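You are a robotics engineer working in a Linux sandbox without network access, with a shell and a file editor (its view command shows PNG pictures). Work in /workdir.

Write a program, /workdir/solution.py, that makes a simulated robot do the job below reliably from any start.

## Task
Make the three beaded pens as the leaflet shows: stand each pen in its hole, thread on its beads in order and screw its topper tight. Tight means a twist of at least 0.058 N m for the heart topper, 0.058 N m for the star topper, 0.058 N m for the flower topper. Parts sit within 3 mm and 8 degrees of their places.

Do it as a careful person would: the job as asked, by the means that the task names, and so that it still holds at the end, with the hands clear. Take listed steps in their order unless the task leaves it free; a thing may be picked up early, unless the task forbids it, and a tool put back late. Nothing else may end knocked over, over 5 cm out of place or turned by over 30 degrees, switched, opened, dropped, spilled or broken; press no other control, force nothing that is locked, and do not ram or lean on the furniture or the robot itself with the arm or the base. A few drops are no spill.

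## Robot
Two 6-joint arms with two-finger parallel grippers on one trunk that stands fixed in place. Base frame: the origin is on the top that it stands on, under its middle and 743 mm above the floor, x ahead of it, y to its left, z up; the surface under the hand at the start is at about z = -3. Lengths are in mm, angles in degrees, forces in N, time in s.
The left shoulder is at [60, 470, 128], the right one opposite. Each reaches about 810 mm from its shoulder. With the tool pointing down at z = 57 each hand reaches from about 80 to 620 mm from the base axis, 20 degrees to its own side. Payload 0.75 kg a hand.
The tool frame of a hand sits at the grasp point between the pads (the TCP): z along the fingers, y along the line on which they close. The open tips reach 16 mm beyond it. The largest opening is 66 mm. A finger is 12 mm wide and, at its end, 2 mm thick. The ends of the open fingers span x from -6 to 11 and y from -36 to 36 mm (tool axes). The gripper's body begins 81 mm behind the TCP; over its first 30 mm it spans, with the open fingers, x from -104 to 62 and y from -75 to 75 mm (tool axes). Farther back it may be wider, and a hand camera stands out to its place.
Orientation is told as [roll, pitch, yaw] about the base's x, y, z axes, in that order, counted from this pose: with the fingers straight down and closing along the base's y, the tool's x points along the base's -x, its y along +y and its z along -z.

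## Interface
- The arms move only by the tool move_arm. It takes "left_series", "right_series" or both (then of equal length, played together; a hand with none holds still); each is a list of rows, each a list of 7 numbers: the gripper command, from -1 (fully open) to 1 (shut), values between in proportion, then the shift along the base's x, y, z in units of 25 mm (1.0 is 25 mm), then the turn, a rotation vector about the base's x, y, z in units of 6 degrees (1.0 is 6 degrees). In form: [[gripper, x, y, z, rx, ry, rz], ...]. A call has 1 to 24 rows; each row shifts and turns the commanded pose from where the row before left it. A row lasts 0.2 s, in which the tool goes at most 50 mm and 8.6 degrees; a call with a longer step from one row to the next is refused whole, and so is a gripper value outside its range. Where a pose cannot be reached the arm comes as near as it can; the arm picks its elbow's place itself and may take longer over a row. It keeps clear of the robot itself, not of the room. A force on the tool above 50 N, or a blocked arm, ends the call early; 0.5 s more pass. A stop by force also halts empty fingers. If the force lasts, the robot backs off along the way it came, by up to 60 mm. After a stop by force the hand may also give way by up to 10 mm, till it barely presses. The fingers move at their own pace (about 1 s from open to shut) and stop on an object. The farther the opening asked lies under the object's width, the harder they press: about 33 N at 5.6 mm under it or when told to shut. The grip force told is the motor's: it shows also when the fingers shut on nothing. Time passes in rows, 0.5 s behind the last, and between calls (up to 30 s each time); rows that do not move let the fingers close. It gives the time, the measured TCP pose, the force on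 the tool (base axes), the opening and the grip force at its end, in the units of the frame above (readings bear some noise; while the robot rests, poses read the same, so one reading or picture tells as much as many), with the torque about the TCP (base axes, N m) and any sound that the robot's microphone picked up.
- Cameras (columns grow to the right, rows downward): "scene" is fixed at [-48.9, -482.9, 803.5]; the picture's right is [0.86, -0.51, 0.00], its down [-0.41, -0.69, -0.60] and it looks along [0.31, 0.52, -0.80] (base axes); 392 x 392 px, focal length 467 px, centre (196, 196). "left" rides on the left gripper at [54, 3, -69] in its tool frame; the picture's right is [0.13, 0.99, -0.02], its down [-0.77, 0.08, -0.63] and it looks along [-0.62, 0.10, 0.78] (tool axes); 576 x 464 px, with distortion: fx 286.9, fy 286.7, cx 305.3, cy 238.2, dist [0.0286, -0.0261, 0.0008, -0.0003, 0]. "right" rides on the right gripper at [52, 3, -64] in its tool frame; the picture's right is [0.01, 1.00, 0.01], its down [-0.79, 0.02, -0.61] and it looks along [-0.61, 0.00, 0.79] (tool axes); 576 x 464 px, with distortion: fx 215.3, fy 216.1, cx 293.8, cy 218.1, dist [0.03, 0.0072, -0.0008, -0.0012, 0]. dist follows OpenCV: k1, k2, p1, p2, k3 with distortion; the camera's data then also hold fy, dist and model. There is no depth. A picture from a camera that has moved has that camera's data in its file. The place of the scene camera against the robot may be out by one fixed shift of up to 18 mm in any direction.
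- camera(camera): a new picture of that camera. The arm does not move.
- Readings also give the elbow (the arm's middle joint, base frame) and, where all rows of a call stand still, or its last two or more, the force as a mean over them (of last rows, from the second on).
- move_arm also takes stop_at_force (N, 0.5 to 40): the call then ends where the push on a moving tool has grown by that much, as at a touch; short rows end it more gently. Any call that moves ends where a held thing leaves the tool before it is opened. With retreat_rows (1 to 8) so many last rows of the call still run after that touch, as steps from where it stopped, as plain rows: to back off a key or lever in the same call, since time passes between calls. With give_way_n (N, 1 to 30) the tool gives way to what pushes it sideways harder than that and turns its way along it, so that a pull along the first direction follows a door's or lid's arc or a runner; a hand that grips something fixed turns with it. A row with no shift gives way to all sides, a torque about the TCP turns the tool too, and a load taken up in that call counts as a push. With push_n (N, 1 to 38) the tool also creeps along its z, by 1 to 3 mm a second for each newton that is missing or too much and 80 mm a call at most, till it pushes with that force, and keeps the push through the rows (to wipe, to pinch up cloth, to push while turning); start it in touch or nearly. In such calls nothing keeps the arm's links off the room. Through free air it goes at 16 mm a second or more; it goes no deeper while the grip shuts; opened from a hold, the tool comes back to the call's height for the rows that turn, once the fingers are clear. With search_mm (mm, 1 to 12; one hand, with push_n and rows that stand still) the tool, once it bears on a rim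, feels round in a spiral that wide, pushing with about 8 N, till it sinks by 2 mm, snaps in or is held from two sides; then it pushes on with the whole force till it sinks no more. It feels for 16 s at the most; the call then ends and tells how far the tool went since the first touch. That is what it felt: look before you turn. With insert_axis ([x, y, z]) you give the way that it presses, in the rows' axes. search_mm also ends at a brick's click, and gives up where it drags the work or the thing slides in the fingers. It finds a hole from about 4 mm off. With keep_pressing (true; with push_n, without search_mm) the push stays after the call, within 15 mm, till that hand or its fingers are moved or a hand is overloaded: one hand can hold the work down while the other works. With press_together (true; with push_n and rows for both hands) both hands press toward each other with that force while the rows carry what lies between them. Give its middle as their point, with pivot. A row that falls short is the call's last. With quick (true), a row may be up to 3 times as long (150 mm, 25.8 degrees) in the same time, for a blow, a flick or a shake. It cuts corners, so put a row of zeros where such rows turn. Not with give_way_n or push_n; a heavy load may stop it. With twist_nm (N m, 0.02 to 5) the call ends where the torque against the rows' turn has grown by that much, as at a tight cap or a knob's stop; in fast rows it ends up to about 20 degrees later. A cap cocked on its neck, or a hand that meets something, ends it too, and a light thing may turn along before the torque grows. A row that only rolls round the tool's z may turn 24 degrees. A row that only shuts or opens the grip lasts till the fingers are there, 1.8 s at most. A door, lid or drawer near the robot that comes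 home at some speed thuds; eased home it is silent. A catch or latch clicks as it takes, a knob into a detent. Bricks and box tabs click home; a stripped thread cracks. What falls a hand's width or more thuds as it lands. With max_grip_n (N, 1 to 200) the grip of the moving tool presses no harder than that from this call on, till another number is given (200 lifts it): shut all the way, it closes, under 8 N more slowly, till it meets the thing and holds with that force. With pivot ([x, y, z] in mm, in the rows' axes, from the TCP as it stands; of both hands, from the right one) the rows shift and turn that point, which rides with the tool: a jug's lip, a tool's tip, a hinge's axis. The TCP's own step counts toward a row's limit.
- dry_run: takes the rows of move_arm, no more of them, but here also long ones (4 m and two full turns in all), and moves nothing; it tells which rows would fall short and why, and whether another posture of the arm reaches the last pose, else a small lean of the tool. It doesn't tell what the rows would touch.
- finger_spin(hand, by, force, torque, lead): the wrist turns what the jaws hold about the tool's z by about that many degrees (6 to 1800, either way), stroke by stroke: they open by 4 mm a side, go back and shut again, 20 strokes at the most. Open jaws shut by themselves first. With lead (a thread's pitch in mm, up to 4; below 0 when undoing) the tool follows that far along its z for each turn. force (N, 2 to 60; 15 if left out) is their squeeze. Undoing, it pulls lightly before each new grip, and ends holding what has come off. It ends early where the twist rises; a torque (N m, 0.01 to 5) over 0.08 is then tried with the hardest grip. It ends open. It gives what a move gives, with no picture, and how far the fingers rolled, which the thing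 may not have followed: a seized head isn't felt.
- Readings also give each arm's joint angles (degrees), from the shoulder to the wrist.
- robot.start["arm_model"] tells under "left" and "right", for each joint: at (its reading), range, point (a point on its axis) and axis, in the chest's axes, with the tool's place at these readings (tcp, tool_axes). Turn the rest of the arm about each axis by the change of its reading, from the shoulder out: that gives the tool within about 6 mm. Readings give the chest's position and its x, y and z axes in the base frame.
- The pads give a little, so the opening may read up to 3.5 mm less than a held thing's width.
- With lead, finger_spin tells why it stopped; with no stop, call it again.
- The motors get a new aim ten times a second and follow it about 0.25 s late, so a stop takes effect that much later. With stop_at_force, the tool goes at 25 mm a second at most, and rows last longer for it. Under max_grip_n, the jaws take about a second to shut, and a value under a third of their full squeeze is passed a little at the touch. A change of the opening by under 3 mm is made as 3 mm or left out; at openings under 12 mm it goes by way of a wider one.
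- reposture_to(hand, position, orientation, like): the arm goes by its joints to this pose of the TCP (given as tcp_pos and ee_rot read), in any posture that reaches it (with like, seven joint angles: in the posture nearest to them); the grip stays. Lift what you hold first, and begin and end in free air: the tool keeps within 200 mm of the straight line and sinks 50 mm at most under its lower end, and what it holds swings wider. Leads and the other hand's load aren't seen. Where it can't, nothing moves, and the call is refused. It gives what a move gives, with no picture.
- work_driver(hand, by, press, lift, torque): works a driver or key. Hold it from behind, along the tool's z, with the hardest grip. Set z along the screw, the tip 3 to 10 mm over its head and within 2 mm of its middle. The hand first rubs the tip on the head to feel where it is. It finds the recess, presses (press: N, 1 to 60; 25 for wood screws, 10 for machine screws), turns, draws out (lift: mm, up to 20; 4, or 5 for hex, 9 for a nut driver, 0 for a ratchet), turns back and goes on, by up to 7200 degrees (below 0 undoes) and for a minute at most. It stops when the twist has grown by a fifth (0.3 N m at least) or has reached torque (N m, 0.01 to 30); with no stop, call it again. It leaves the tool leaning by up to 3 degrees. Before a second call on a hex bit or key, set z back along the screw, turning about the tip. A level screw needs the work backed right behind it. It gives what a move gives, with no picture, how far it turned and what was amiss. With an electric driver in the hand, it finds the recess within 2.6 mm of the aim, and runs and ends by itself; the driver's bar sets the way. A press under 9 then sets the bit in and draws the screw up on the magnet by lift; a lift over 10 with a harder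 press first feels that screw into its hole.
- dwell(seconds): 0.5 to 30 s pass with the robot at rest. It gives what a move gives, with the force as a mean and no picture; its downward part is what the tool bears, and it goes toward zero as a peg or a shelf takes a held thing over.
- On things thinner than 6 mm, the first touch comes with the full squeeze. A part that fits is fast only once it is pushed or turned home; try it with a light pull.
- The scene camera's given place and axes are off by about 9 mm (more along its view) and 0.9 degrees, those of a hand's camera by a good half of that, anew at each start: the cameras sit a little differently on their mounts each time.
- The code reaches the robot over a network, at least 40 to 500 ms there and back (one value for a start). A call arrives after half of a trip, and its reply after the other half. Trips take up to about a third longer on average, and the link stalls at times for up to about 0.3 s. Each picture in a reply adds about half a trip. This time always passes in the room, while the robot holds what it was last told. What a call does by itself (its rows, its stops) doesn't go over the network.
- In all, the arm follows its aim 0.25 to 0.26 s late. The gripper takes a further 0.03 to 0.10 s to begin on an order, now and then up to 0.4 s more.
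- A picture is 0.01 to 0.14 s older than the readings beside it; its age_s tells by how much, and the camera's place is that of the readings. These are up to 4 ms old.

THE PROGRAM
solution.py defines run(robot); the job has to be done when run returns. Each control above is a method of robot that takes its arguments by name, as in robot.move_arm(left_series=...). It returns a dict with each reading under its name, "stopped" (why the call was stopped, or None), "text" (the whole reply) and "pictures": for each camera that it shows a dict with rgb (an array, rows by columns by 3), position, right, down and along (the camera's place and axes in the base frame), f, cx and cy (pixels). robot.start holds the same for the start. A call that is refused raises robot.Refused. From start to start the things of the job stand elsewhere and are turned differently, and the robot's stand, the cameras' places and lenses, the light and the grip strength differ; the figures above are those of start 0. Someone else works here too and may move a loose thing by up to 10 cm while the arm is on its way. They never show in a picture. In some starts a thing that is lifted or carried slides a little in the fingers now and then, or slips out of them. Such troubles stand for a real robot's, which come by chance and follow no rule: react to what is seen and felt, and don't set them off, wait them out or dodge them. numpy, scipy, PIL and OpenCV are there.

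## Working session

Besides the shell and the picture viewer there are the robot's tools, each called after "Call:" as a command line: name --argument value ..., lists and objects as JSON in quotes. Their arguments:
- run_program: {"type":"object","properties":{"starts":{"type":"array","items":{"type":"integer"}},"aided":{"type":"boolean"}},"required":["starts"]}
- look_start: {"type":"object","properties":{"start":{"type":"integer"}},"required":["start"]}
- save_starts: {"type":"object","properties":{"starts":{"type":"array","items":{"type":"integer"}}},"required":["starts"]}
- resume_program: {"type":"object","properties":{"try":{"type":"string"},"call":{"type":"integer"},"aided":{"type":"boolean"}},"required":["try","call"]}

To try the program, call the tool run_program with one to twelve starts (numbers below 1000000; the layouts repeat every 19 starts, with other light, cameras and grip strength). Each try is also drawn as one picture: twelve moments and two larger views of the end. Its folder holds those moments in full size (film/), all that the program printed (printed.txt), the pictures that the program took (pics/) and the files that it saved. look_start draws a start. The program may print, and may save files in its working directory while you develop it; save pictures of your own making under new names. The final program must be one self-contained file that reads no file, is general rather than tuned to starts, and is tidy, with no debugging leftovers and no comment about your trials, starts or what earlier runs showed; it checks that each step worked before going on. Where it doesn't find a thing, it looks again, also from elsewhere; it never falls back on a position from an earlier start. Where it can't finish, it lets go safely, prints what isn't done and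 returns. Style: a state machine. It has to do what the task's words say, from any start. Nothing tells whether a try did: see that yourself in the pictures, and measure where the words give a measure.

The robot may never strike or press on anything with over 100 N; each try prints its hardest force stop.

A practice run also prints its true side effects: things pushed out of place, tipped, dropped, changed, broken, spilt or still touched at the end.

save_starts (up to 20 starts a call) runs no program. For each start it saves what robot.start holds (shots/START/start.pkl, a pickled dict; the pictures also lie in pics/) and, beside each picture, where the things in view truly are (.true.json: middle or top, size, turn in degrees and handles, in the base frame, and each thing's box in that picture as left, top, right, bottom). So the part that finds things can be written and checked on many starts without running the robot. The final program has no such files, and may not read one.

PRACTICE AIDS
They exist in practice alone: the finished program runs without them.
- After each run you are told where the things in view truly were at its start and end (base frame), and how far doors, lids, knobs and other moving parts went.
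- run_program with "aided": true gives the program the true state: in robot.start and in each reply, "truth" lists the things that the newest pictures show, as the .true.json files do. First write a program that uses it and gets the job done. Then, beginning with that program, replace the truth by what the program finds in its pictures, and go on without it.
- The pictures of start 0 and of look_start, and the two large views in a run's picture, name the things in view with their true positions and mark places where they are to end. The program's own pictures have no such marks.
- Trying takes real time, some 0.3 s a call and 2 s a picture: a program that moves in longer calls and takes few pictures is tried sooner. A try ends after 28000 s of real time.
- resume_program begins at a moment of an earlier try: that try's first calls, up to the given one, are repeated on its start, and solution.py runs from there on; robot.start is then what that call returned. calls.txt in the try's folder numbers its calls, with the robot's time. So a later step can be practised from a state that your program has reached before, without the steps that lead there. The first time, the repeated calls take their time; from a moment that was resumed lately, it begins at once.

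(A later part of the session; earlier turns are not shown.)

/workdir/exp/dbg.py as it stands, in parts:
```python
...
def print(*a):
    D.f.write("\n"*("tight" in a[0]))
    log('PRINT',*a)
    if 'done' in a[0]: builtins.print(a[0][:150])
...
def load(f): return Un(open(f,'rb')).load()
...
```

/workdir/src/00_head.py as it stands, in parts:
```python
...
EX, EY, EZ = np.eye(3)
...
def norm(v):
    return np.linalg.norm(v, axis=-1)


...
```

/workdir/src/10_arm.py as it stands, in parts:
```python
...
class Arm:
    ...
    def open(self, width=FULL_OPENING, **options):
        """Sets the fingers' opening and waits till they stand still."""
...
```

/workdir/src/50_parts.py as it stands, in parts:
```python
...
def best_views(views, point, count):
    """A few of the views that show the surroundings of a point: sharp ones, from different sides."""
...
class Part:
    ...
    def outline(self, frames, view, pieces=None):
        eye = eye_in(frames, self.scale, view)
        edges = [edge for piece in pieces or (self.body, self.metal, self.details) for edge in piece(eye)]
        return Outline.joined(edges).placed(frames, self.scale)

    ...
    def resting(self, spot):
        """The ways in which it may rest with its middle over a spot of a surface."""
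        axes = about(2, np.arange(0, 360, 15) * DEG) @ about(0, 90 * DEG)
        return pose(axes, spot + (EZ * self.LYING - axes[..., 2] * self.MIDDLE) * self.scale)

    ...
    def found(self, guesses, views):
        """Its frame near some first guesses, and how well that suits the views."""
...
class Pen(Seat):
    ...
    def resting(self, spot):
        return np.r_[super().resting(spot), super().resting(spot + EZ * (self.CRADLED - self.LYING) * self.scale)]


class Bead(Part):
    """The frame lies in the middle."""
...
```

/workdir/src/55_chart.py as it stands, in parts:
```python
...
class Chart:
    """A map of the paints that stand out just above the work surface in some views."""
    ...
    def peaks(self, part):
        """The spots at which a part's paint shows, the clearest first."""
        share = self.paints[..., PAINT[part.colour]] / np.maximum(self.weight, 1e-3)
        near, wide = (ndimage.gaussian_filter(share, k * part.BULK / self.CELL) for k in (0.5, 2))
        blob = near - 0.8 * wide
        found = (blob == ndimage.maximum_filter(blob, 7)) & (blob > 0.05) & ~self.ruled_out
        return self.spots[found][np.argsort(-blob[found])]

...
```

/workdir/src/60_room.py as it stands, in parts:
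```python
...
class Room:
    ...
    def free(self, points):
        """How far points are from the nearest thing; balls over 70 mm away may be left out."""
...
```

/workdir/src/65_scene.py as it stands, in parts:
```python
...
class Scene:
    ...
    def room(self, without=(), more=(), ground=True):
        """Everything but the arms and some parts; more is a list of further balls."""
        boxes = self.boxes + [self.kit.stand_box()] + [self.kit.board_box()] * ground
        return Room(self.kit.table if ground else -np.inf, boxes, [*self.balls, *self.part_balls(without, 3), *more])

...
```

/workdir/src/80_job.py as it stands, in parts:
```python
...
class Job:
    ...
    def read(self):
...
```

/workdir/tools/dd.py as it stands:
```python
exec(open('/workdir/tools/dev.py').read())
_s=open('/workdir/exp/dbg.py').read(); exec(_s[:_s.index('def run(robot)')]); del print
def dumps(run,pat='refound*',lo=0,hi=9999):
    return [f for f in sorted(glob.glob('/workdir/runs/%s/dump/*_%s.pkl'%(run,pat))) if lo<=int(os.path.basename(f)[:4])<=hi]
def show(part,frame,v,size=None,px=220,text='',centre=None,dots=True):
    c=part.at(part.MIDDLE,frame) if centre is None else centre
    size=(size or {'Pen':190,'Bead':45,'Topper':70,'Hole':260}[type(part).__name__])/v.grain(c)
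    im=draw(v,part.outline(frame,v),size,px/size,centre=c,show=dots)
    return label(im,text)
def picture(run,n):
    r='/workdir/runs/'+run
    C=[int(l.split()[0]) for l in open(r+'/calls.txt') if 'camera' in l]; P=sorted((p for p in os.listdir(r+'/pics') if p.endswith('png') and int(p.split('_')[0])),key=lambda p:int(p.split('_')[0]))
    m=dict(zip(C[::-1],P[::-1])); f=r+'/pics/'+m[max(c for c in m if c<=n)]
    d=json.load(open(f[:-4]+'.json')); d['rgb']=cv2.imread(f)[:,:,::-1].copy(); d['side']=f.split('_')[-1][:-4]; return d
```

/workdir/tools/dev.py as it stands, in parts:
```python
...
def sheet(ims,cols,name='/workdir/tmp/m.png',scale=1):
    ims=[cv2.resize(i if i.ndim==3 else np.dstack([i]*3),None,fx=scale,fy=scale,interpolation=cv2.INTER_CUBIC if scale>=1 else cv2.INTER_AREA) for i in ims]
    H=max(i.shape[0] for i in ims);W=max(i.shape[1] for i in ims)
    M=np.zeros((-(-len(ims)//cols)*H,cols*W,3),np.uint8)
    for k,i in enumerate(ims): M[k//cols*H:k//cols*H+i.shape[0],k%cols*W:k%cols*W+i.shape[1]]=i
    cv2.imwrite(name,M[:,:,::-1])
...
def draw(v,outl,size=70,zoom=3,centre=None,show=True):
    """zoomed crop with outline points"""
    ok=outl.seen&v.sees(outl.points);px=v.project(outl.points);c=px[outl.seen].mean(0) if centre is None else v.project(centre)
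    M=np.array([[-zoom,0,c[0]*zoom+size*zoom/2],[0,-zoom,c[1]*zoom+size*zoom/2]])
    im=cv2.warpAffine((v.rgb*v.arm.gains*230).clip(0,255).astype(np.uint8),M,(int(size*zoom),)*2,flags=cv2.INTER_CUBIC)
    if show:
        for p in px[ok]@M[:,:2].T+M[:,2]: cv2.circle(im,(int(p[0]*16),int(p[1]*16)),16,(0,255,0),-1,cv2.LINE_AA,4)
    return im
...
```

```bash
cd /workdir && awk '$1>=432 && $1<=600' runs/024_start8/log.txt | cut -c1-150 | head -30; awk '$1>=190 && $1<=207 || $1>=505 && $1<=545' runs/024_start10/log.txt | grep -v "refound pink pen 0" | cut -c1-150; cat > tmp/f.py <<'E'
exec(open('/workdir/tools/dd.py').read())
ims=[]
job,d=load(dumps('024_start8','S_INVENTORY')[0]); V=job.calibration.views; kit=job.scene.kit; ch=Chart(kit,V)
part=Bead('white',kit.scale); sp=ch.peaks(part); sp=sp[job.scene.room().free(sp+9*EZ)>3]; print(len(sp),sp[:16,:2].tolist())
for c in([145,-68,4],[188,-46,4]):
    c=np.array(c)+d; i=norm(sp-c).argmin()
    fr,s=part.found(part.resting(sp[i]),V); vs=best_views(V,c,4); print(i,s,fr[:3,3]-c)
    ims+=[draw(v,part.outline(fr,v),50,4,centre=c) for v in vs]
for f in dumps('024_start8','refound_white*',436,590)[:4]+dumps('024_start10','refound_stand',200,200)+dumps('024_start10','refound_red*',515,560)[:3]:
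    part,views,spread,guesses,(frame,score)=load(f)
    ims+=[show(part,frame,v,px=200,text='%s %.2f'%(os.path.basename(f)[:4],score)) for v in views[:2]]
sheet(ims,8)
E
python3 tmp/f.py
```

```text
 434    874     refound stand 0.82 
 434    874     refound pink pen 0.89 [323.7  61.4  92.5] tilt 1 | err [-0.8  1.  -0. ] tilt 1
 434    874     refound red bead 0.85 [323.8  60.4 133.5] tilt 1 | err [-0.7  0.9  0. ] tilt 1
 434    874 LOCATE white bead cpu 52 mem 276
 440    892     refound white bead 0.51 [144.1 -67.2   6. ] tilt 0 | err [-0.4 -1.6  0.5] tilt 0
 440    892 PRINT locate: the white bead is no longer where it was
 440    892 RECOVER white bead cpu 52 mem 276
 440    892 SEEK white bead cpu 52 mem 276
 477    990 LOCATE white bead cpu 60 mem 276
 486   1018     refound white bead 0.43 [501.2  88.7  12.9] tilt 67 | err [ 176.7   29.2 -100.6] tilt 1
 486   1018 PRINT locate: the white bead is no longer where it was
 486   1018 RECOVER white bead cpu 62 mem 276
 486   1018 SEEK white bead cpu 62 mem 276
 495   1036 LOCATE white bead cpu 64 mem 276
 500   1049     refound white bead 0.14 [404.6 -69.3  27.8] tilt 55 | err [  79.1  -54.7 -105.7] tilt 2
 500   1049 PRINT locate: the white bead is no longer where it was
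 500   1049 RECOVER white bead cpu 64 mem 276
 500   1049 SEEK white bead cpu 64 mem 276
 584   1292 PRINT seek: the white bead is nowhere to be seen
 584   1292 RECOVER white bead cpu 112 mem 276
 584   1292 CHECK white bead cpu 112 mem 276
 590   1309     refound stand 0.85 
 590   1309     refound purple pen 0.94 [325.1 -85.8  91.9] tilt 2 | err [-0.4 -0.2 -0.6] tilt 2
 590   1309     refound white bead 0.29 [324.3 -87.7 148.7] tilt 2 | err [ -1.2 -73.1  15.3] tilt 2
 590   1309 PRINT check: the white bead is not in its place
 590   1309 RECOVER white bead cpu 113 mem 276
 590   1309 SEEK white bead cpu 113 mem 276
 195    418   settled [0.1 0.3 0.4]
 197    418     refound stand 0.64 
 197    418   gauge depth -3.7 aside 0.6 slant 0.4 right [351.6 106.1 125.5] tilt 0 | err [-1.8 -1.   0.4] tilt 1
 200    424     refound stand 0.52 
 200    424 PRINT fit: the stand is not where it was
 200    424 RECOVER pink pen cpu 31 mem 275
 202    429 REVIEW pink pen cpu 31 mem 275
 505   1053     refound red bead 0.96 [ 480.7 -270.4    4.1] tilt 68 | err [2.2 0.4 0.9] tilt 66
 508   1063     refound red bead 0.96 [ 480.7 -270.3    4. ] tilt 67 | err [2.2 0.5 0.8] tilt 66
 508   1063 TAKE red bead cpu 62 mem 275
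 508   1063   grasp right cost 2.0 z [-0.3 -0.2 -0.9] y [-0.9  0.2  0.2] open 36 [ 480.7 -270.3    3.9] tilt 63 | err [2.2 0.5 0.8] tilt 66
 513   1080   above [ 480.7 -270.1    3.9] tilt 63 | err [2.3 0.7 0.8] tilt 66
 514   1084   settled [-0.4 -0.5  0.5]
 517   1089   held 19.4 exp 19.5
 517   1089 FIT red bead cpu 62 mem 275
 523   1102     refound red bead 0.65 [350.7 107.9 183.4] tilt 23 | err [-0.7 -0.3  0.2] tilt 4
 523   1102   gauge depth -23.5 aside 14.2 slant 79.1 left [350.5 107.9 183.2] tilt 80 | err [-0.9 -0.2  0. ] tilt 4
 523   1102 PRINT fit: the red bead has turned in the fingers
 523   1102 RECOVER red bead cpu 63 mem 275
 525   1107 FIT red bead cpu 63 mem 275
 531   1123     refound red bead 0.65 [352.8 105.6 184.1] tilt 0 | err [-1.7  0.4 -0.1] tilt 80
 531   1123   gauge depth -17.3 aside 1.0 slant 15.6 left [352.8 105.6 184.1] tilt 14 | err [-1.6  0.4 -0.1] tilt 80
 531   1123 PRINT fit: the red bead has turned in the fingers
 531   1123 RECOVER red bead cpu 63 mem 275
 533   1128 FIT red bead cpu 63 mem 275
 538   1138     refound red bead 0.68 [353.  102.8 183.2] tilt 1 | err [-1.4 -0.4  0. ] tilt 70
 538   1138   gauge depth -16.1 aside 2.8 slant 1.7 left [353.1 102.9 183.2] tilt 1 | err [-1.3 -0.3  0. ] tilt 70
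 544   1150   settled [-0.2 -0.5  0. ]
57 [[462.0, 0.0], [144.0, -66.0], [186.0, -45.0], [261.0, 294.0], [300.0, -114.0], [-57.0, -483.0], [297.0, 93.0], [423.0, 291.0], [345.0, 96.0], [435.0, -315.0], [348.0, -117.0], [435.0, -174.0], [438.0, -213.0], [144.0, -369.0], [528.0, -390.0], [207.0, 228.0]]
1 0.7155522821720368 [-0.1 -1.5  0.6]
2 0.7700024296621403 [-0.7 -0.7  0.4]
```

View /workdir/tmp/m.png

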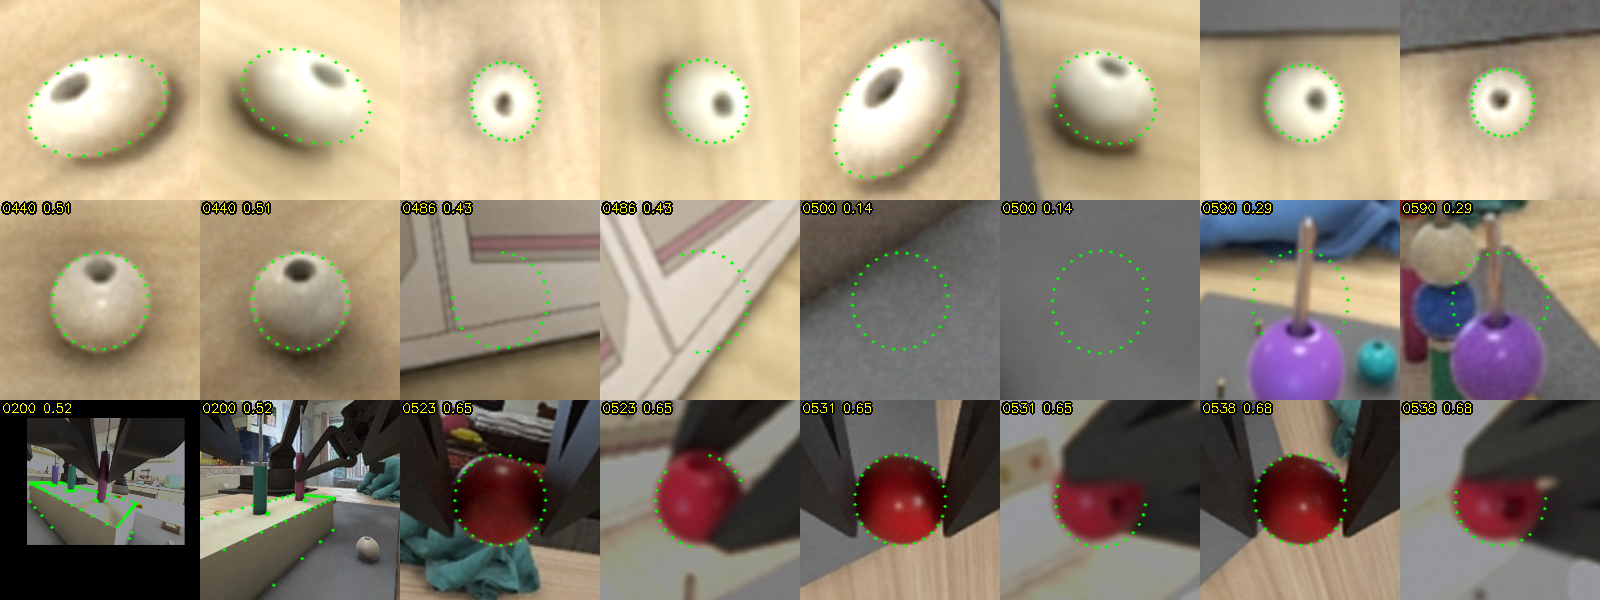

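```bash
cd /workdir && for k in 10 6; do grep -a -B2 -A4 "heart topper is no longer" runs/024_start$k/log.txt | grep -v cpu| cut -c1-170; done; grep -a -B3 "get down" runs/024_start11/log.txt | cut -c1-170; grep -E "^\[(29[2-8]|58[0-5]|85[0-4])," runs/024_start11/joints.txt | python3 -c "
import sys,json,numpy as np
np.set_printoptions(suppress=True,precision=2,linewidth=200)
for l in sys.stdin:
    x=json.loads(l); print(x[0],x[2],'step',np.subtract(x[5],x[4]).round(1),'trim',np.array(x[6]),'err',np.subtract(x[8],x[5]))
"; cat runs/024_start*/log.txt | grep -a -o "settled.*" | tr -d '[]' | awk '{print sqrt($2*$2+$3*$3+$4*$4)}' | sort -n | awk '{a[NR]=$1}END{print NR,a[int(NR*.5)],a[int(NR*.75)],a[int(NR*.9)],a[int(NR*.97)]}'
```

```text
1202   2490   grasp right cost 2.1 z [-0.6  0.4 -0.7] y [ 0.5  0.8 -0. ] open 44 [ 343.6 -107.3   12.8] tilt 91 | err [ 0.1 -1.5  0.6] tilt 90
1206   2506 PRINT take: the heart topper is no longer where it was
1213   2527     refound heart topper 0.86 [ 343.7 -107.4   12.8] tilt 91 | err [ 0.3 -1.6  0.6] tilt 90
 843   1630   grasp right cost 2.3 z [ 0.7 -0.  -0.7] y [-0. -1.  0.] open 44 [285.  -96.   11.3] tilt 90 | err [-0.3  0.9  0.3] tilt 90
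 848   1646 PRINT take: the heart topper is no longer where it was
 855   1664     refound heart topper 0.82 [284.9 -95.8  11.7] tilt 89 | err [-0.4  1.1  0.7] tilt 90
 288    565   grasp right cost 0.9 z [ 0.4 -0.  -0.9] y [0. 1. 0.] open 35 [478.5 -21.1   4.5] tilt 58 | err [ 0.7 -0.4  0.5] tilt 114
 293    578   above [478.5 -21.    4.5] tilt 58 | err [ 0.6 -0.3  0.5] tilt 114
 298    589   settled [0.1 1.2 3.8]
 298    589 PRINT take: the fingers do not get down to the white bead
--
 576   1097   grasp left cost 1.0 z [ 0.2 -0.5 -0.8] y [0.9 0.4 0. ] open 35 [ 204.5 -196.2    3.8] tilt 0 | err [-0.4  1.5 -0.2] tilt 0
 582   1115   above [ 203.8 -197.     3.8] tilt 0 | err [-1.1  0.7 -0.2] tilt 0
 585   1122   settled [ 0.3 -3.   5.6]
 585   1122 PRINT take: the fingers do not get down to the pink bead
--
 848   1663     refound star topper 0.81 [364.7 -14.6 166.7] tilt 2 | err [ 0.8  1.1 -0.2] tilt 2
 851   1670   above [365.6 -14.8 166.7] tilt 2 | err [ 1.7 -0.1 -0.2] tilt 2
 854   1676   settled [-0.5 -1.5 -9.8]
 854   1676 PRINT tighten: the fingers do not get down round the star topper
292 26 step [ -4.4  21.  -22.1  -0.4   6.3  11.9] trim [0. 0. 0. 0. 0. 0.] err [-0.04 -0.24  0.43  0.05 -0.36  0.15]
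294 13 step [ 0.   2.2  3.2 -0.7 -4.9  1.7] trim [0. 0. 0. 0. 0. 0.] err [-0.11 -0.37  0.89  0.11 -0.59  0.1 ]
295 6 step [ 0.1 -0.1 -1.4  0.   1.5 -0.4] trim [ 0.08  0.26 -0.62 -0.08  0.41 -0.07] err [ 0.    0.15 -0.43 -0.06  0.18  0.01]
296 7 step [-0.   0.3  1.  -0.1 -1.1  0.3] trim [ 0.08  0.26 -0.62 -0.08  0.41 -0.07] err [-0.01  0.27 -0.38  0.02  0.47 -0.11]
297 6 step [ 0.  -0.7 -0.2  0.1  0.4 -0.2] trim [ 0.09  0.07 -0.36 -0.09  0.09  0.01] err [-0.01  0.6  -1.99  0.1   0.99 -0.44]
298 9 step [ 0.  -0.2  2.5 -0.2 -1.9  0.8] trim [ 0.09  0.07 -0.36 -0.09  0.09  0.01] err [ 0.05 -0.22 -0.31  0.1   0.24 -0.39]
581 31 step [ 29.2  41.8 -47.1 -43.9  12.5  63.3] trim [0. 0. 0. 0. 0. 0.] err [ 0.06 -0.18  0.67 -0.47 -0.35  0.68]
583 13 step [-0.   2.9  1.5 -0.5 -4.4  0.7] trim [0. 0. 0. 0. 0. 0.] err [-0.06 -0.2   0.46 -0.29 -0.03  0.57]
584 5 step [ 0.1 -0.3 -0.8  0.5  0.9 -0.8] trim [ 0.04  0.14 -0.32  0.2   0.02 -0.4 ] err [-0.03  0.41 -1.04  0.19  0.43 -0.24]
585 7 step [ 0.   0.1  1.4 -0.4 -1.3  0.5] trim [ 0.04  0.14 -0.32  0.2   0.02 -0.4 ] err [-0.02  0.01 -0.89  0.26  0.24 -0.54]
850 17 step [ 21.1  17.5 -38.7 -46.4  19.9  71.9] trim [0. 0. 0. 0. 0. 0.] err [ 0.01 -0.57  0.96  0.08 -0.8  -0.14]
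852 11 step [-0.1  3.4 -0.3 -0.1  1.3  1.4] trim [0. 0. 0. 0. 0. 0.] err [ 0.13  0.39 -1.34 -0.08  0.53 -0.1 ]
853 5 step [-0.1 -1.3  1.7  0.1 -1.   0.1] trim [-0.09 -0.27  0.94  0.05 -0.37  0.07] err [-0.01  0.45 -0.26 -0.02  0.52 -0.03]
854 5 step [ 0.   0.4 -0.1  0.  -0.1  0. ] trim [-0.09 -0.27  0.94  0.05 -0.37  0.07] err [-0.02 -0.56  3.   -0.11 -1.49 -0.  ]
223 0.866025 1.50665 2.63249 4.28019
```

```bash
cd /workdir && wc -l src/*.py && cat build.sh && cat src/00_head.py src/05_colours.py src/10_arm.py
```

```text
   139 src/00_head.py
    45 src/05_colours.py
   313 src/10_arm.py
   251 src/20_camera.py
   153 src/30_fit.py
   126 src/40_kit.py
    67 src/45_leaflet.py
   502 src/50_parts.py
    90 src/55_chart.py
   140 src/60_room.py
   158 src/65_scene.py
   176 src/70_plan.py
   211 src/75_hands.py
   348 src/80_job.py
  2719 total
#!/bin/bash
# build.sh [final | resume-file]
cd /workdir
cat src/*.py | cat -s | python3 -c "
import sys,re
s=sys.stdin.read()
s=re.sub(r'\n+(?=(class |def |# -----))',lambda m:'\n\n\n',s)
s=re.sub(r'(# -----[^\n]*)\n+',r'\1\n\n',s)
s=re.sub(r'(\n    [^\n]*)\n\n(?=[A-Z#])',r'\1\n\n\n',s)
sys.stdout.write(s)" > solution.py
if [ "$1" != final ]; then echo "RESUME='${1:+/workdir/$1}'" >> solution.py; cat exp/dbg.py >> solution.py; fi
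python3 -m pyflakes solution.py 2>/dev/null | head; python3 -c "import ast;ast.parse(open('solution.py').read())"
"""Makes the three beaded pens that the leaflet shows.

The arms first calibrate themselves from their own pictures. After that every part is
found, taken, checked in the fingers, fitted and checked again by a state machine (Job).
Lengths are in mm, angles in radians unless a name says otherwise, poses are 4x4 matrices.
"""
import copy
import itertools
from enum import Enum, auto
from typing import NamedTuple

import cv2
import numpy as np
from scipy import ndimage, sparse
from scipy.optimize import least_squares, linear_sum_assignment
from scipy.sparse.csgraph import connected_components
from scipy.spatial.distance import cdist
from scipy.spatial.transform import Rotation

DEG = np.pi / 180
EX, EY, EZ = np.eye(3)
SIDES = ("left", "right")


class Setback(Exception):
    """A step did not work out; the state machine decides what to do next."""


class SeatLost(Setback):
    """The stand, or a pen in it, is not where it was."""


# --------------------------------------------------------------------------- geometry

def norm(v):
    return np.linalg.norm(v, axis=-1)


def unit(v):
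    v = np.asarray(v, float)
    return v / np.maximum(norm(v), 1e-12)[..., None]


def dot(a, b):
    return np.sum(np.multiply(a, b), axis=-1)


def angle_between(a, b):
    return np.arccos(np.clip(dot(unit(a), unit(b)), -1, 1))


def across(v, axis):
    """The part of v at right angles to the unit vector axis."""
    return v - dot(v, axis)[..., None] * axis


def turn(vector):
    return Rotation.from_rotvec(vector).as_matrix()


def turn_vector(matrix):
    return Rotation.from_matrix(matrix).as_rotvec()


def swing(a, b):
    """The smallest rotation that takes direction a to direction b."""
    axis = np.cross(a, b)
    if norm(axis) < 1e-9:
        axis = np.cross(a, [0.6, 0.8, 0.1])
    return turn(unit(axis) * angle_between(a, b))


def about(axis, angle):
    """Rotations about coordinate axis 0, 1 or 2, for one angle or an array of them."""
    angle = np.asarray(angle, float)
    m = np.zeros(angle.shape + (3, 3))
    i, j = (axis + 1) % 3, (axis + 2) % 3
    m[..., axis, axis] = 1
    m[..., i, i] = m[..., j, j] = np.cos(angle)
    m[..., j, i] = np.sin(angle)
    m[..., i, j] = -np.sin(angle)
    return m


def skew(v):
    return np.cross(np.eye(3), np.asarray(v)[..., None, :])


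def transposed(m):
    return np.swapaxes(m, -1, -2)


def pose(rotation=np.eye(3), place=np.zeros(3)):
    rotation, place = np.asarray(rotation, float), np.asarray(place, float)
    t = np.zeros(np.broadcast_shapes(rotation.shape[:-2], place.shape[:-1]) + (4, 4))
    t[..., :3, :3], t[..., :3, 3], t[..., 3, 3] = rotation, place, 1
    return t


def inverse(t):
    back = transposed(t[..., :3, :3])
    return pose(back, -(back @ t[..., :3, 3:])[..., 0])


def shifted(t, by):
    return pose(t[..., :3, :3], t[..., :3, 3] + by)


def turned(t, rotation, pivot):
    return pose(rotation, pivot - rotation @ pivot) @ t


def apply(t, points):
    """Points moved by one pose."""
    return np.asarray(points, float) @ t[:3, :3].T + t[:3, 3]


def ring(count):
    angles = np.arange(count) * 2 * np.pi / count
    return np.stack([np.cos(angles), np.sin(angles), 0 * angles], -1)


def dome(count):
    """Directions spread evenly over the upper half of a sphere."""
    z, angles = (np.arange(count) + 0.5) / count, np.arange(count) * np.pi * (3 - np.sqrt(5))
    return np.c_[np.sqrt(1 - z * z) * np.cos(angles), np.sqrt(1 - z * z) * np.sin(angles), z]


def ball_row(start, end, radius, count):
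    """Balls along a line, as rows of x, y, z and radius."""
    return np.c_[np.linspace(start, end, count), np.full(count, radius)]


def moved_balls(frames, balls):
    """Balls moved by one pose or by each of several."""
    centres = balls[:, :3] @ transposed(frames[..., :3, :3]) + frames[..., None, :3, 3]
    return np.concatenate([centres, np.broadcast_to(balls[:, 3:], centres.shape[:-1] + (1,))], -1)


# --------------------------------------------------------------------------- colours

# Hue and its tolerance in degrees, least and most saturation, and least brightness of each
# paint, in a picture that shows the board as a middle grey.
PAINTS = {
    "any": (0, 999, -1, 2, -1),
    "white": (0, 999, -1, 0.22, 0.22),
    "red": (357, 19, 0.58, 2, 0.10),
    "pink": (334, 28, 0.28, 0.68, 0.14),
    "purple": (270, 30, 0.22, 2, 0.12),
    "blue": (217, 20, 0.33, 2, 0.12),
    "teal": (168, 32, 0.30, 2, 0.10),
    "yellow": (50, 19, 0.50, 2, 0.14),
    "orange": (22, 15, 0.50, 2, 0.14),
    "brass": (38, 22, 0.48, 2, 0.14),
}
PAINT = {name: index for index, name in enumerate(PAINTS)}
SHADES = {"white": (1, 1, 1), "red": (1, 0.18, 0.2), "pink": (1, 0.42, 0.62), "purple": (0.72, 0.48, 1),
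          "blue": (0.32, 0.56, 1), "teal": (0.32, 1, 0.9), "yellow": (1, 0.84, 0.2), "orange": (1, 0.5, 0.22)}
WOODY_PAINTS = [PAINT["yellow"], PAINT["orange"], PAINT["brass"]]


def ramp(value, middle, width):
    return np.clip((value - middle) / width + 0.5, 0, 1)


def hsv(colours):
    flat = np.asarray(colours, np.float32).reshape(1, -1, 3)
    return np.moveaxis(cv2.cvtColor(flat, cv2.COLOR_RGB2HSV).reshape(np.shape(colours)), -1, 0)


def likeness(colours, paints):
    """How well colours suit rows of a palette, from 0 to 1."""
    hue, saturation, value = hsv(colours)
    middle, tolerance, pale, rich, dark = np.moveaxis(paints, -1, 0)
    return (ramp(tolerance, np.abs((hue - middle + 180) % 360 - 180), 10) * ramp(value, dark, 0.08)
            * ramp(saturation, pale, 0.14) * ramp(rich, saturation, 0.1))


def named(colours, names):
    """Shares out some paint names among as many colours. Also tells the worst mismatch, as an angle."""
    mismatch = angle_between(np.array(colours)[:, None], [SHADES[name] for name in names])
    rows, chosen = linear_sum_assignment(mismatch ** 2)
    return [names[k] for k in chosen], mismatch[rows, chosen].max()

# --------------------------------------------------------------------------- arms

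TOOL_DOWN = np.diag([-1.0, 1.0, -1.0])
WRIST_TO_TOOL = np.array([[0, 0, 1], [0, 1, 0], [-1, 0, 0.0]])
MOVING_JOINTS = [0, 1, 3, 4, 5, 6]
ROLL = np.eye(6)[5]
FULL_OPENING = 66.0
RELEASE = 14.0                      # how far the fingers open to let go
FINGER_TIP = 16.3
PINCH = np.array([2.0, 0, 9.5])     # where in the tool frame small things are held
# Sections of a finger: z, least and most x, inner and outer y beyond half the opening.
FINGER_SECTIONS = np.array([[FINGER_TIP, -2, 8, 0, 2], [0, -8.5, 11.5, 0.5, 10], [-35, -23, 20, 3, 25],
                            [-55, -30, 31, 5, 29], [-68, -30, 31, 5, 29]])
FINGER = np.array([[x, y, row[0]] for row in FINGER_SECTIONS for x in row[1:3] for y in row[3:]])
CARRIAGE = np.array(list(itertools.product((-30, 31), (12, 50), (-52, -72))))


def tool_axes(heading, pitch, lean=0.0):
    """Fingers down, then pitched ahead, leaned to the left and turned to a heading."""
    return about(2, heading) @ about(0, lean) @ about(1, -np.asarray(pitch)) @ TOOL_DOWN


class Linkage:
    """Geometry of one arm, with its elbow up and its wrist bent downward."""

    def __init__(self, model, chest):
        at = np.radians(model["at"])[MOVING_JOINTS]
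        points = np.array(model["point"])[MOVING_JOINTS]
        mirror = np.sign(model["axis"][0][2])
        self.signs = np.array([mirror, 1, 1, mirror, 1, mirror])
        self.shoulder = points[1] + chest
        upper = points[2] - points[1]
        self.crank = np.arctan2(norm(upper[:2]), upper[2]) - at[1]
        self.upper, self.fore = norm(upper), norm(points[4] - points[2])
        self.hand = norm(model["tcp"] - points[4])
        self.low, self.high = np.radians(model["range"])[MOVING_JOINTS].T
        self.low[2] = self.crank
        self.low[4] = 8 * DEG

    def chain(self, q):
        """Elbow, wrist and tool pose for joint angles q."""
        q = np.moveaxis(q * self.signs, -1, 0)
        waist = about(2, q[0])
        elbow = self.shoulder + (waist @ about(1, q[1] + self.crank))[..., 2] * self.upper
        forearm = waist @ about(1, q[1] + q[2] - np.pi / 2)
        wrist = elbow + forearm[..., 0] * self.fore
        axes = forearm @ about(0, q[3]) @ about(1, q[4]) @ about(0, q[5]) @ WRIST_TO_TOOL
        return elbow, wrist, pose(axes, wrist + axes[..., 2] * self.hand)

    def forward(self, q):
        return self.chain(q)[2]

    def solve(self, t):
        """Joint angles for tool poses; NaN beyond the arm's reach."""
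        w = t[..., :3, 3] - t[..., :3, 2] * self.hand - self.shoulder
        waist, span = np.arctan2(w[..., 1], w[..., 0]), norm(w)
        a, b = self.upper, self.fore
        with np.errstate(invalid="ignore"):
            lift = np.arccos((a * a + span * span - b * b) / (2 * a * span))
            elbow = np.arccos((span * span - a * a - b * b) / (2 * a * b)) + self.crank
        shoulder = np.arctan2(norm(w[..., :2]), w[..., 2]) - lift - self.crank
        forearm = about(2, waist) @ about(1, shoulder + elbow - np.pi / 2)
        m = transposed(forearm) @ t[..., :3, :3] @ WRIST_TO_TOOL.T
        return self.signs * np.stack([waist, shoulder, elbow, np.arctan2(m[..., 1, 0], -m[..., 2, 0]),
                                      np.arccos(np.clip(m[..., 0, 0], -1, 1)),
                                      np.arctan2(m[..., 0, 1], m[..., 0, 2])], -1)

    def softness(self, q):
        """How far each joint sags under the arm's weight, and how far friction holds it back."""
        elbow, wrist, tool = self.chain(q)
        out = unit(np.append((wrist - self.shoulder)[:2], 0))
        hand = wrist + 100 * tool[:3, 2] - 10 * tool[:3, 0]
        load = 9.81e-3 * (0.85 * elbow + 0.55 * wrist + 0.62 * hand - 2.02 * self.shoulder) @ out
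        step = np.eye(6)[3:5] * 1e-3
        rise = (self.forward(q + step) - tool)[:, 2] @ [-10, 0, -100, 1] / 1e-3
        wrist_load = -9.81e-3 * 0.63 * rise
        sag = [0, 0.17 * load + 0.15, 0.39, 0.6 * wrist_load[0], 0.25 * wrist_load[1], 0]
        drag = [0.15, 0.52 + 0.085 * abs(load), 0.46, 0.15, 0.2, 0.18]
        return np.radians(sag), np.radians(drag)


class Body:
    """The line to the robot, with its newest readings and its two arms."""

    def __init__(self, robot):
        self.robot, self.reading = robot, robot.start
        self.arms = [Arm(self, side) for side in SIDES]

    def call(self, name, **arguments):
        try:
            return getattr(self.robot, name)(**arguments)
        except self.robot.Refused as refusal:
            raise Setback(f"the robot refused {name}: {refusal}") from None

    def order(self, name, **arguments):
        """A call that moves. A stop leaves the commanded poses unknown."""
        self.reading = self.call(name, **arguments)
        if self.reading["stopped"]:
            for arm in self.arms:
                arm.aim, arm.aim_known = arm.read_pose(), False
            raise Setback(f"the robot stopped: {self.reading['stopped']}")


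class Arm:
    """One arm, moved in true poses: joint offsets, sag and friction are made up for."""

    def __init__(self, body, side):
        self.body, self.side = body, side
        self.outward = 1 if side == "left" else -1
        self.links = Linkage(body.reading["arm_model"][side], np.array(body.reading["chest position"]))
        self.offsets = np.zeros(6)
        self.mount, self.base = np.eye(4), np.eye(4)
        self.aim = self.read_pose()
        self.aim_known = False
        self.heading, self.trim = np.zeros(6), np.zeros(6)
        self.grip = -1.0
        self.load, self.hold = None, None       # the part in the fingers, and its frame in the tool's
        self.held_width = 0.0
        self.way_out = None                     # the shift that takes the hand out of a tight place
        self.gains, self.clarity, self.table_colour = np.full(3, 1 / 200, np.float32), 1.0, None
        self.palette = np.array(list(PAINTS.values()), np.float32)
        self.bracket = inverse(self.aim) @ camera_pose(body.reading["pictures"][side])
        self.rest = self.solve(pose(TOOL_DOWN, [250, 380 * self.outward, 280]))

    def read(self, name):
        return np.array(self.body.reading[f"{self.side}_{name}"], float)

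    def read_pose(self):
        axes = Rotation.from_euler("xyz", self.read("ee_rot"), degrees=True).as_matrix()
        return pose(axes @ TOOL_DOWN, self.read("tcp_pos"))

    def read_joints(self):
        return np.radians(self.read("joint angles"))[MOVING_JOINTS]

    def correction(self, read_joints):
        """The motion that takes a pose as read to where the hand truly is."""
        return self.forward(read_joints + self.offsets) @ inverse(self.links.forward(read_joints))

    def forward(self, q):
        return self.base @ self.links.forward(q)

    @property
    def tool(self):
        return self.correction(self.read_joints()) @ self.read_pose()

    @property
    def joints(self):
        coarse, fine = self.read_joints() + self.offsets, self.solve(self.tool, -np.pi)
        return fine if np.all(np.abs(fine - coarse) < 0.5 * DEG) else coarse

    @property
    def opening(self):
        return float(self.read("gripper_width"))

    @property
    def eye(self):
        """The camera's pose in the tool frame."""
        return self.bracket @ self.mount

    def solve(self, tool, margin=4 * DEG):
        """True joint angles for true tool poses; NaN where a joint would near its stop."""
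        q = self.links.solve(inverse(self.base) @ tool)
        read = q - self.offsets
        inside = np.all((read > self.links.low + margin) & (read < self.links.high - margin), -1)
        return np.where(inside[..., None], q, np.nan)

    def eased(self, q, shift):
        """The posture q with the tool shifted, and tilted outward as far as it takes to reach there."""
        tool = shifted(self.forward(q), shift)
        hinge = np.cross(EZ, unit(across(self.links.shoulder - tool[:3, 3], EZ)))
        found = self.solve(pose(turn(np.outer(np.arange(60) * DEG, hinge)) @ tool[:3, :3], tool[:3, 3]), 2 * DEG)
        good = (np.abs(found - q).max(1) < 2) & (found[:, 2] >= min(q[2] - DEG, self.links.crank + 14 * DEG))
        return found[good.argmax()] if good.any() else q

    def raised(self, q, height):
        return self.eased(q, EZ * max(height - self.forward(q)[2, 3], 0))

    def look(self):
        return View(self.body.call("camera", camera=self.side)["pictures"][self.side], self)

    def set_aim(self, q):
        """Goes to q by an absolute order, after which the commanded pose is known."""
        order = q - self.offsets - self.links.softness(q)[0]
        aim = self.links.forward(order)
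        angles = Rotation.from_matrix(aim[:3, :3] @ TOOL_DOWN).as_euler("xyz", degrees=True)
        self.body.order("reposture_to", hand=self.side, position=aim[:3, 3].tolist(), orientation=angles.tolist(),
                        like=np.insert(np.degrees(order), 2, 0).tolist())
        self.aim, self.aim_known, self.heading = aim, True, np.zeros(6)

    def send(self, aims, **options):
        """Plays commanded poses, one a row."""
        rows, last = [], self.aim
        for aim in aims:
            shift = aim[:3, 3] - last[:3, 3]
            twist = np.degrees(turn_vector(aim[:3, :3] @ last[:3, :3].T))
            parts = int(max(norm(shift) / 49, norm(twist) / 8.4)) + 1
            shift, twist = np.round(shift / parts, 1), np.round(twist / parts, 2)     # the robot's finest steps
            rows += [[self.grip, *(shift / 25).tolist(), *(twist / 6).tolist()]] * parts
            last = pose(turn(parts * twist * DEG) @ last[:3, :3], last[:3, 3] + parts * shift)
        calls = -(-len(rows) // 24)
        size = -(-len(rows) // calls)
        for first in range(0, len(rows), size):
            self.body.order("move_arm", **{f"{self.side}_series": rows[first:first + size]}, **options)
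        self.aim = last

    def follow(self, path):
        """Goes along true joint angles, one a row, each joint led by its friction."""
        aims = []
        for before, q in zip(path, path[1:]):
            self.heading = np.clip(self.heading + (q - before) / (0.08 * DEG), -1, 1)
            sag, drag = self.links.softness(q)
            aims.append(self.links.forward(q + self.trim - self.offsets - sag + drag * self.heading))
        self.send(aims)

    def paced(self, corners, speed):
        """Rows along a joint path that start and end softly; speed is in mm a row."""
        corners = np.asarray(corners)
        fine = np.concatenate([np.linspace(a, b, 12, endpoint=False) for a, b in zip(corners, corners[1:])]
                              + [corners[-1:]])
        tools = self.links.forward(fine)
        steps = np.maximum.reduce([
            norm(np.diff(tools[:, :3, 3], axis=0)),
            norm(turn_vector(tools[1:, :3, :3] @ transposed(tools[:-1, :3, :3]))) * 5.5 / DEG,
            np.abs(np.diff(fine, axis=0)).max(1) * 4 / DEG])
        along = np.append(0, np.cumsum(steps + 1e-9))
        marks, step = [0.0], 0.0
        while marks[-1] < along[-1]:
            left = along[-1] - marks[-1]
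            step = min(speed, step + 14, max(0.55 * left, 0.6))
            marks.append(along[-1] if left < step + 0.2 else marks[-1] + step)
        return np.stack([np.interp(marks, along, joint) for joint in fine.T], -1)

    def move(self, corners, speed=38):
        """Goes to each of some postures in turn, slowing down at each."""
        corners, self.trim = [self.joints, *corners], np.zeros(6)
        legs = [self.paced(leg, speed)[1:] for leg in zip(corners, corners[1:])]
        self.follow(np.concatenate([corners[:1], *legs]))

    def line(self, start, end):
        """Postures along a straight line between two tool poses."""
        shares = np.linspace(0, 1, 9)[:, None]
        twist = turn_vector(end[:3, :3] @ start[:3, :3].T)
        return self.solve(pose(turn(shares * twist) @ start[:3, :3],
                               start[:3, 3] + shares * (end[:3, 3] - start[:3, 3])), 1 * DEG)

    def slide(self, end, speed=8):
        """Moves the tool in a straight line."""
        path = self.line(self.tool, end)
        if not np.abs(np.diff(path, axis=0)).max() < 1:
            raise Setback(f"the {self.side} arm cannot reach there")
        self.follow(self.paced(path, speed))

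    def miss(self, goal):
        return norm(goal[:3, 3] - self.tool[:3, 3])

    def settle(self, goal, tolerance=0.7):
        """Comes down on a pose, and again with trimmed joints as long as the tool ends off it."""
        self.slide(goal, 4)
        for _ in range(3):
            if not tolerance < self.miss(goal) < 4:
                return
            self.trim = self.trim + 0.7 * (self.solve(goal, 0) - self.joints)
            self.slide(self.forward(self.eased(self.solve(goal, 0), 7 * EZ)), 4)
            self.slide(goal, 2)

    def has_load(self):
        self.open(0)
        return self.opening > 0.6 * self.held_width

    def check_load(self):
        if self.opening < 0.6 * self.held_width:
            raise Setback(f"the {self.load} has slipped out of the fingers")

    def let_go(self):
        """Opens the fingers a little if they press on something."""
        self.load = None
        if self.grip > 0.99:
            self.open(self.opening + RELEASE)

    def withdraw(self):
        """Leaves a tight place, with its load if it has one."""
        way_out, self.way_out = self.way_out, None
        if way_out is not None:
            if not self.load:
                self.let_go()
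            self.slide(self.forward(self.eased(self.joints, way_out)))

    def open(self, width=FULL_OPENING, **options):
        """Sets the fingers' opening and waits till they stand still."""
        self.grip = float(np.clip(1 - 2 * width / FULL_OPENING, -1, 1))
        for _ in range(4):
            before = self.opening
            self.send([self.aim] * 2, **options)
            if min(abs(self.opening - width), abs(self.opening - before)) < 1.5:
                return

    def shut_on(self, width, force=200):
        """Shuts the fingers and tells whether they then hold something of about a width."""
        self.open(0, max_grip_n=force)
        return -4.5 < self.opening - width < 2.5

    @property
    def twist(self):
        """The torque in N m with which the hand turns clockwise, with the wrist's friction."""
        return -self.read("moment") @ self.read_pose()[:3, 2]

    def strain(self, q):
        """How awkward postures are; infinite for those out of reach."""
        cost = (0.7 * np.abs(q[..., 3]) + 0.35 * np.abs(q[..., 5]) + 2 * np.maximum(q[..., 4] - 1.9, 0)
                + 3 * np.maximum(self.links.crank + 0.8 - q[..., 2], 0) + 4 * np.maximum(0.6 - q[..., 4], 0))
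        return np.where(np.isfinite(cost), cost, np.inf)
```

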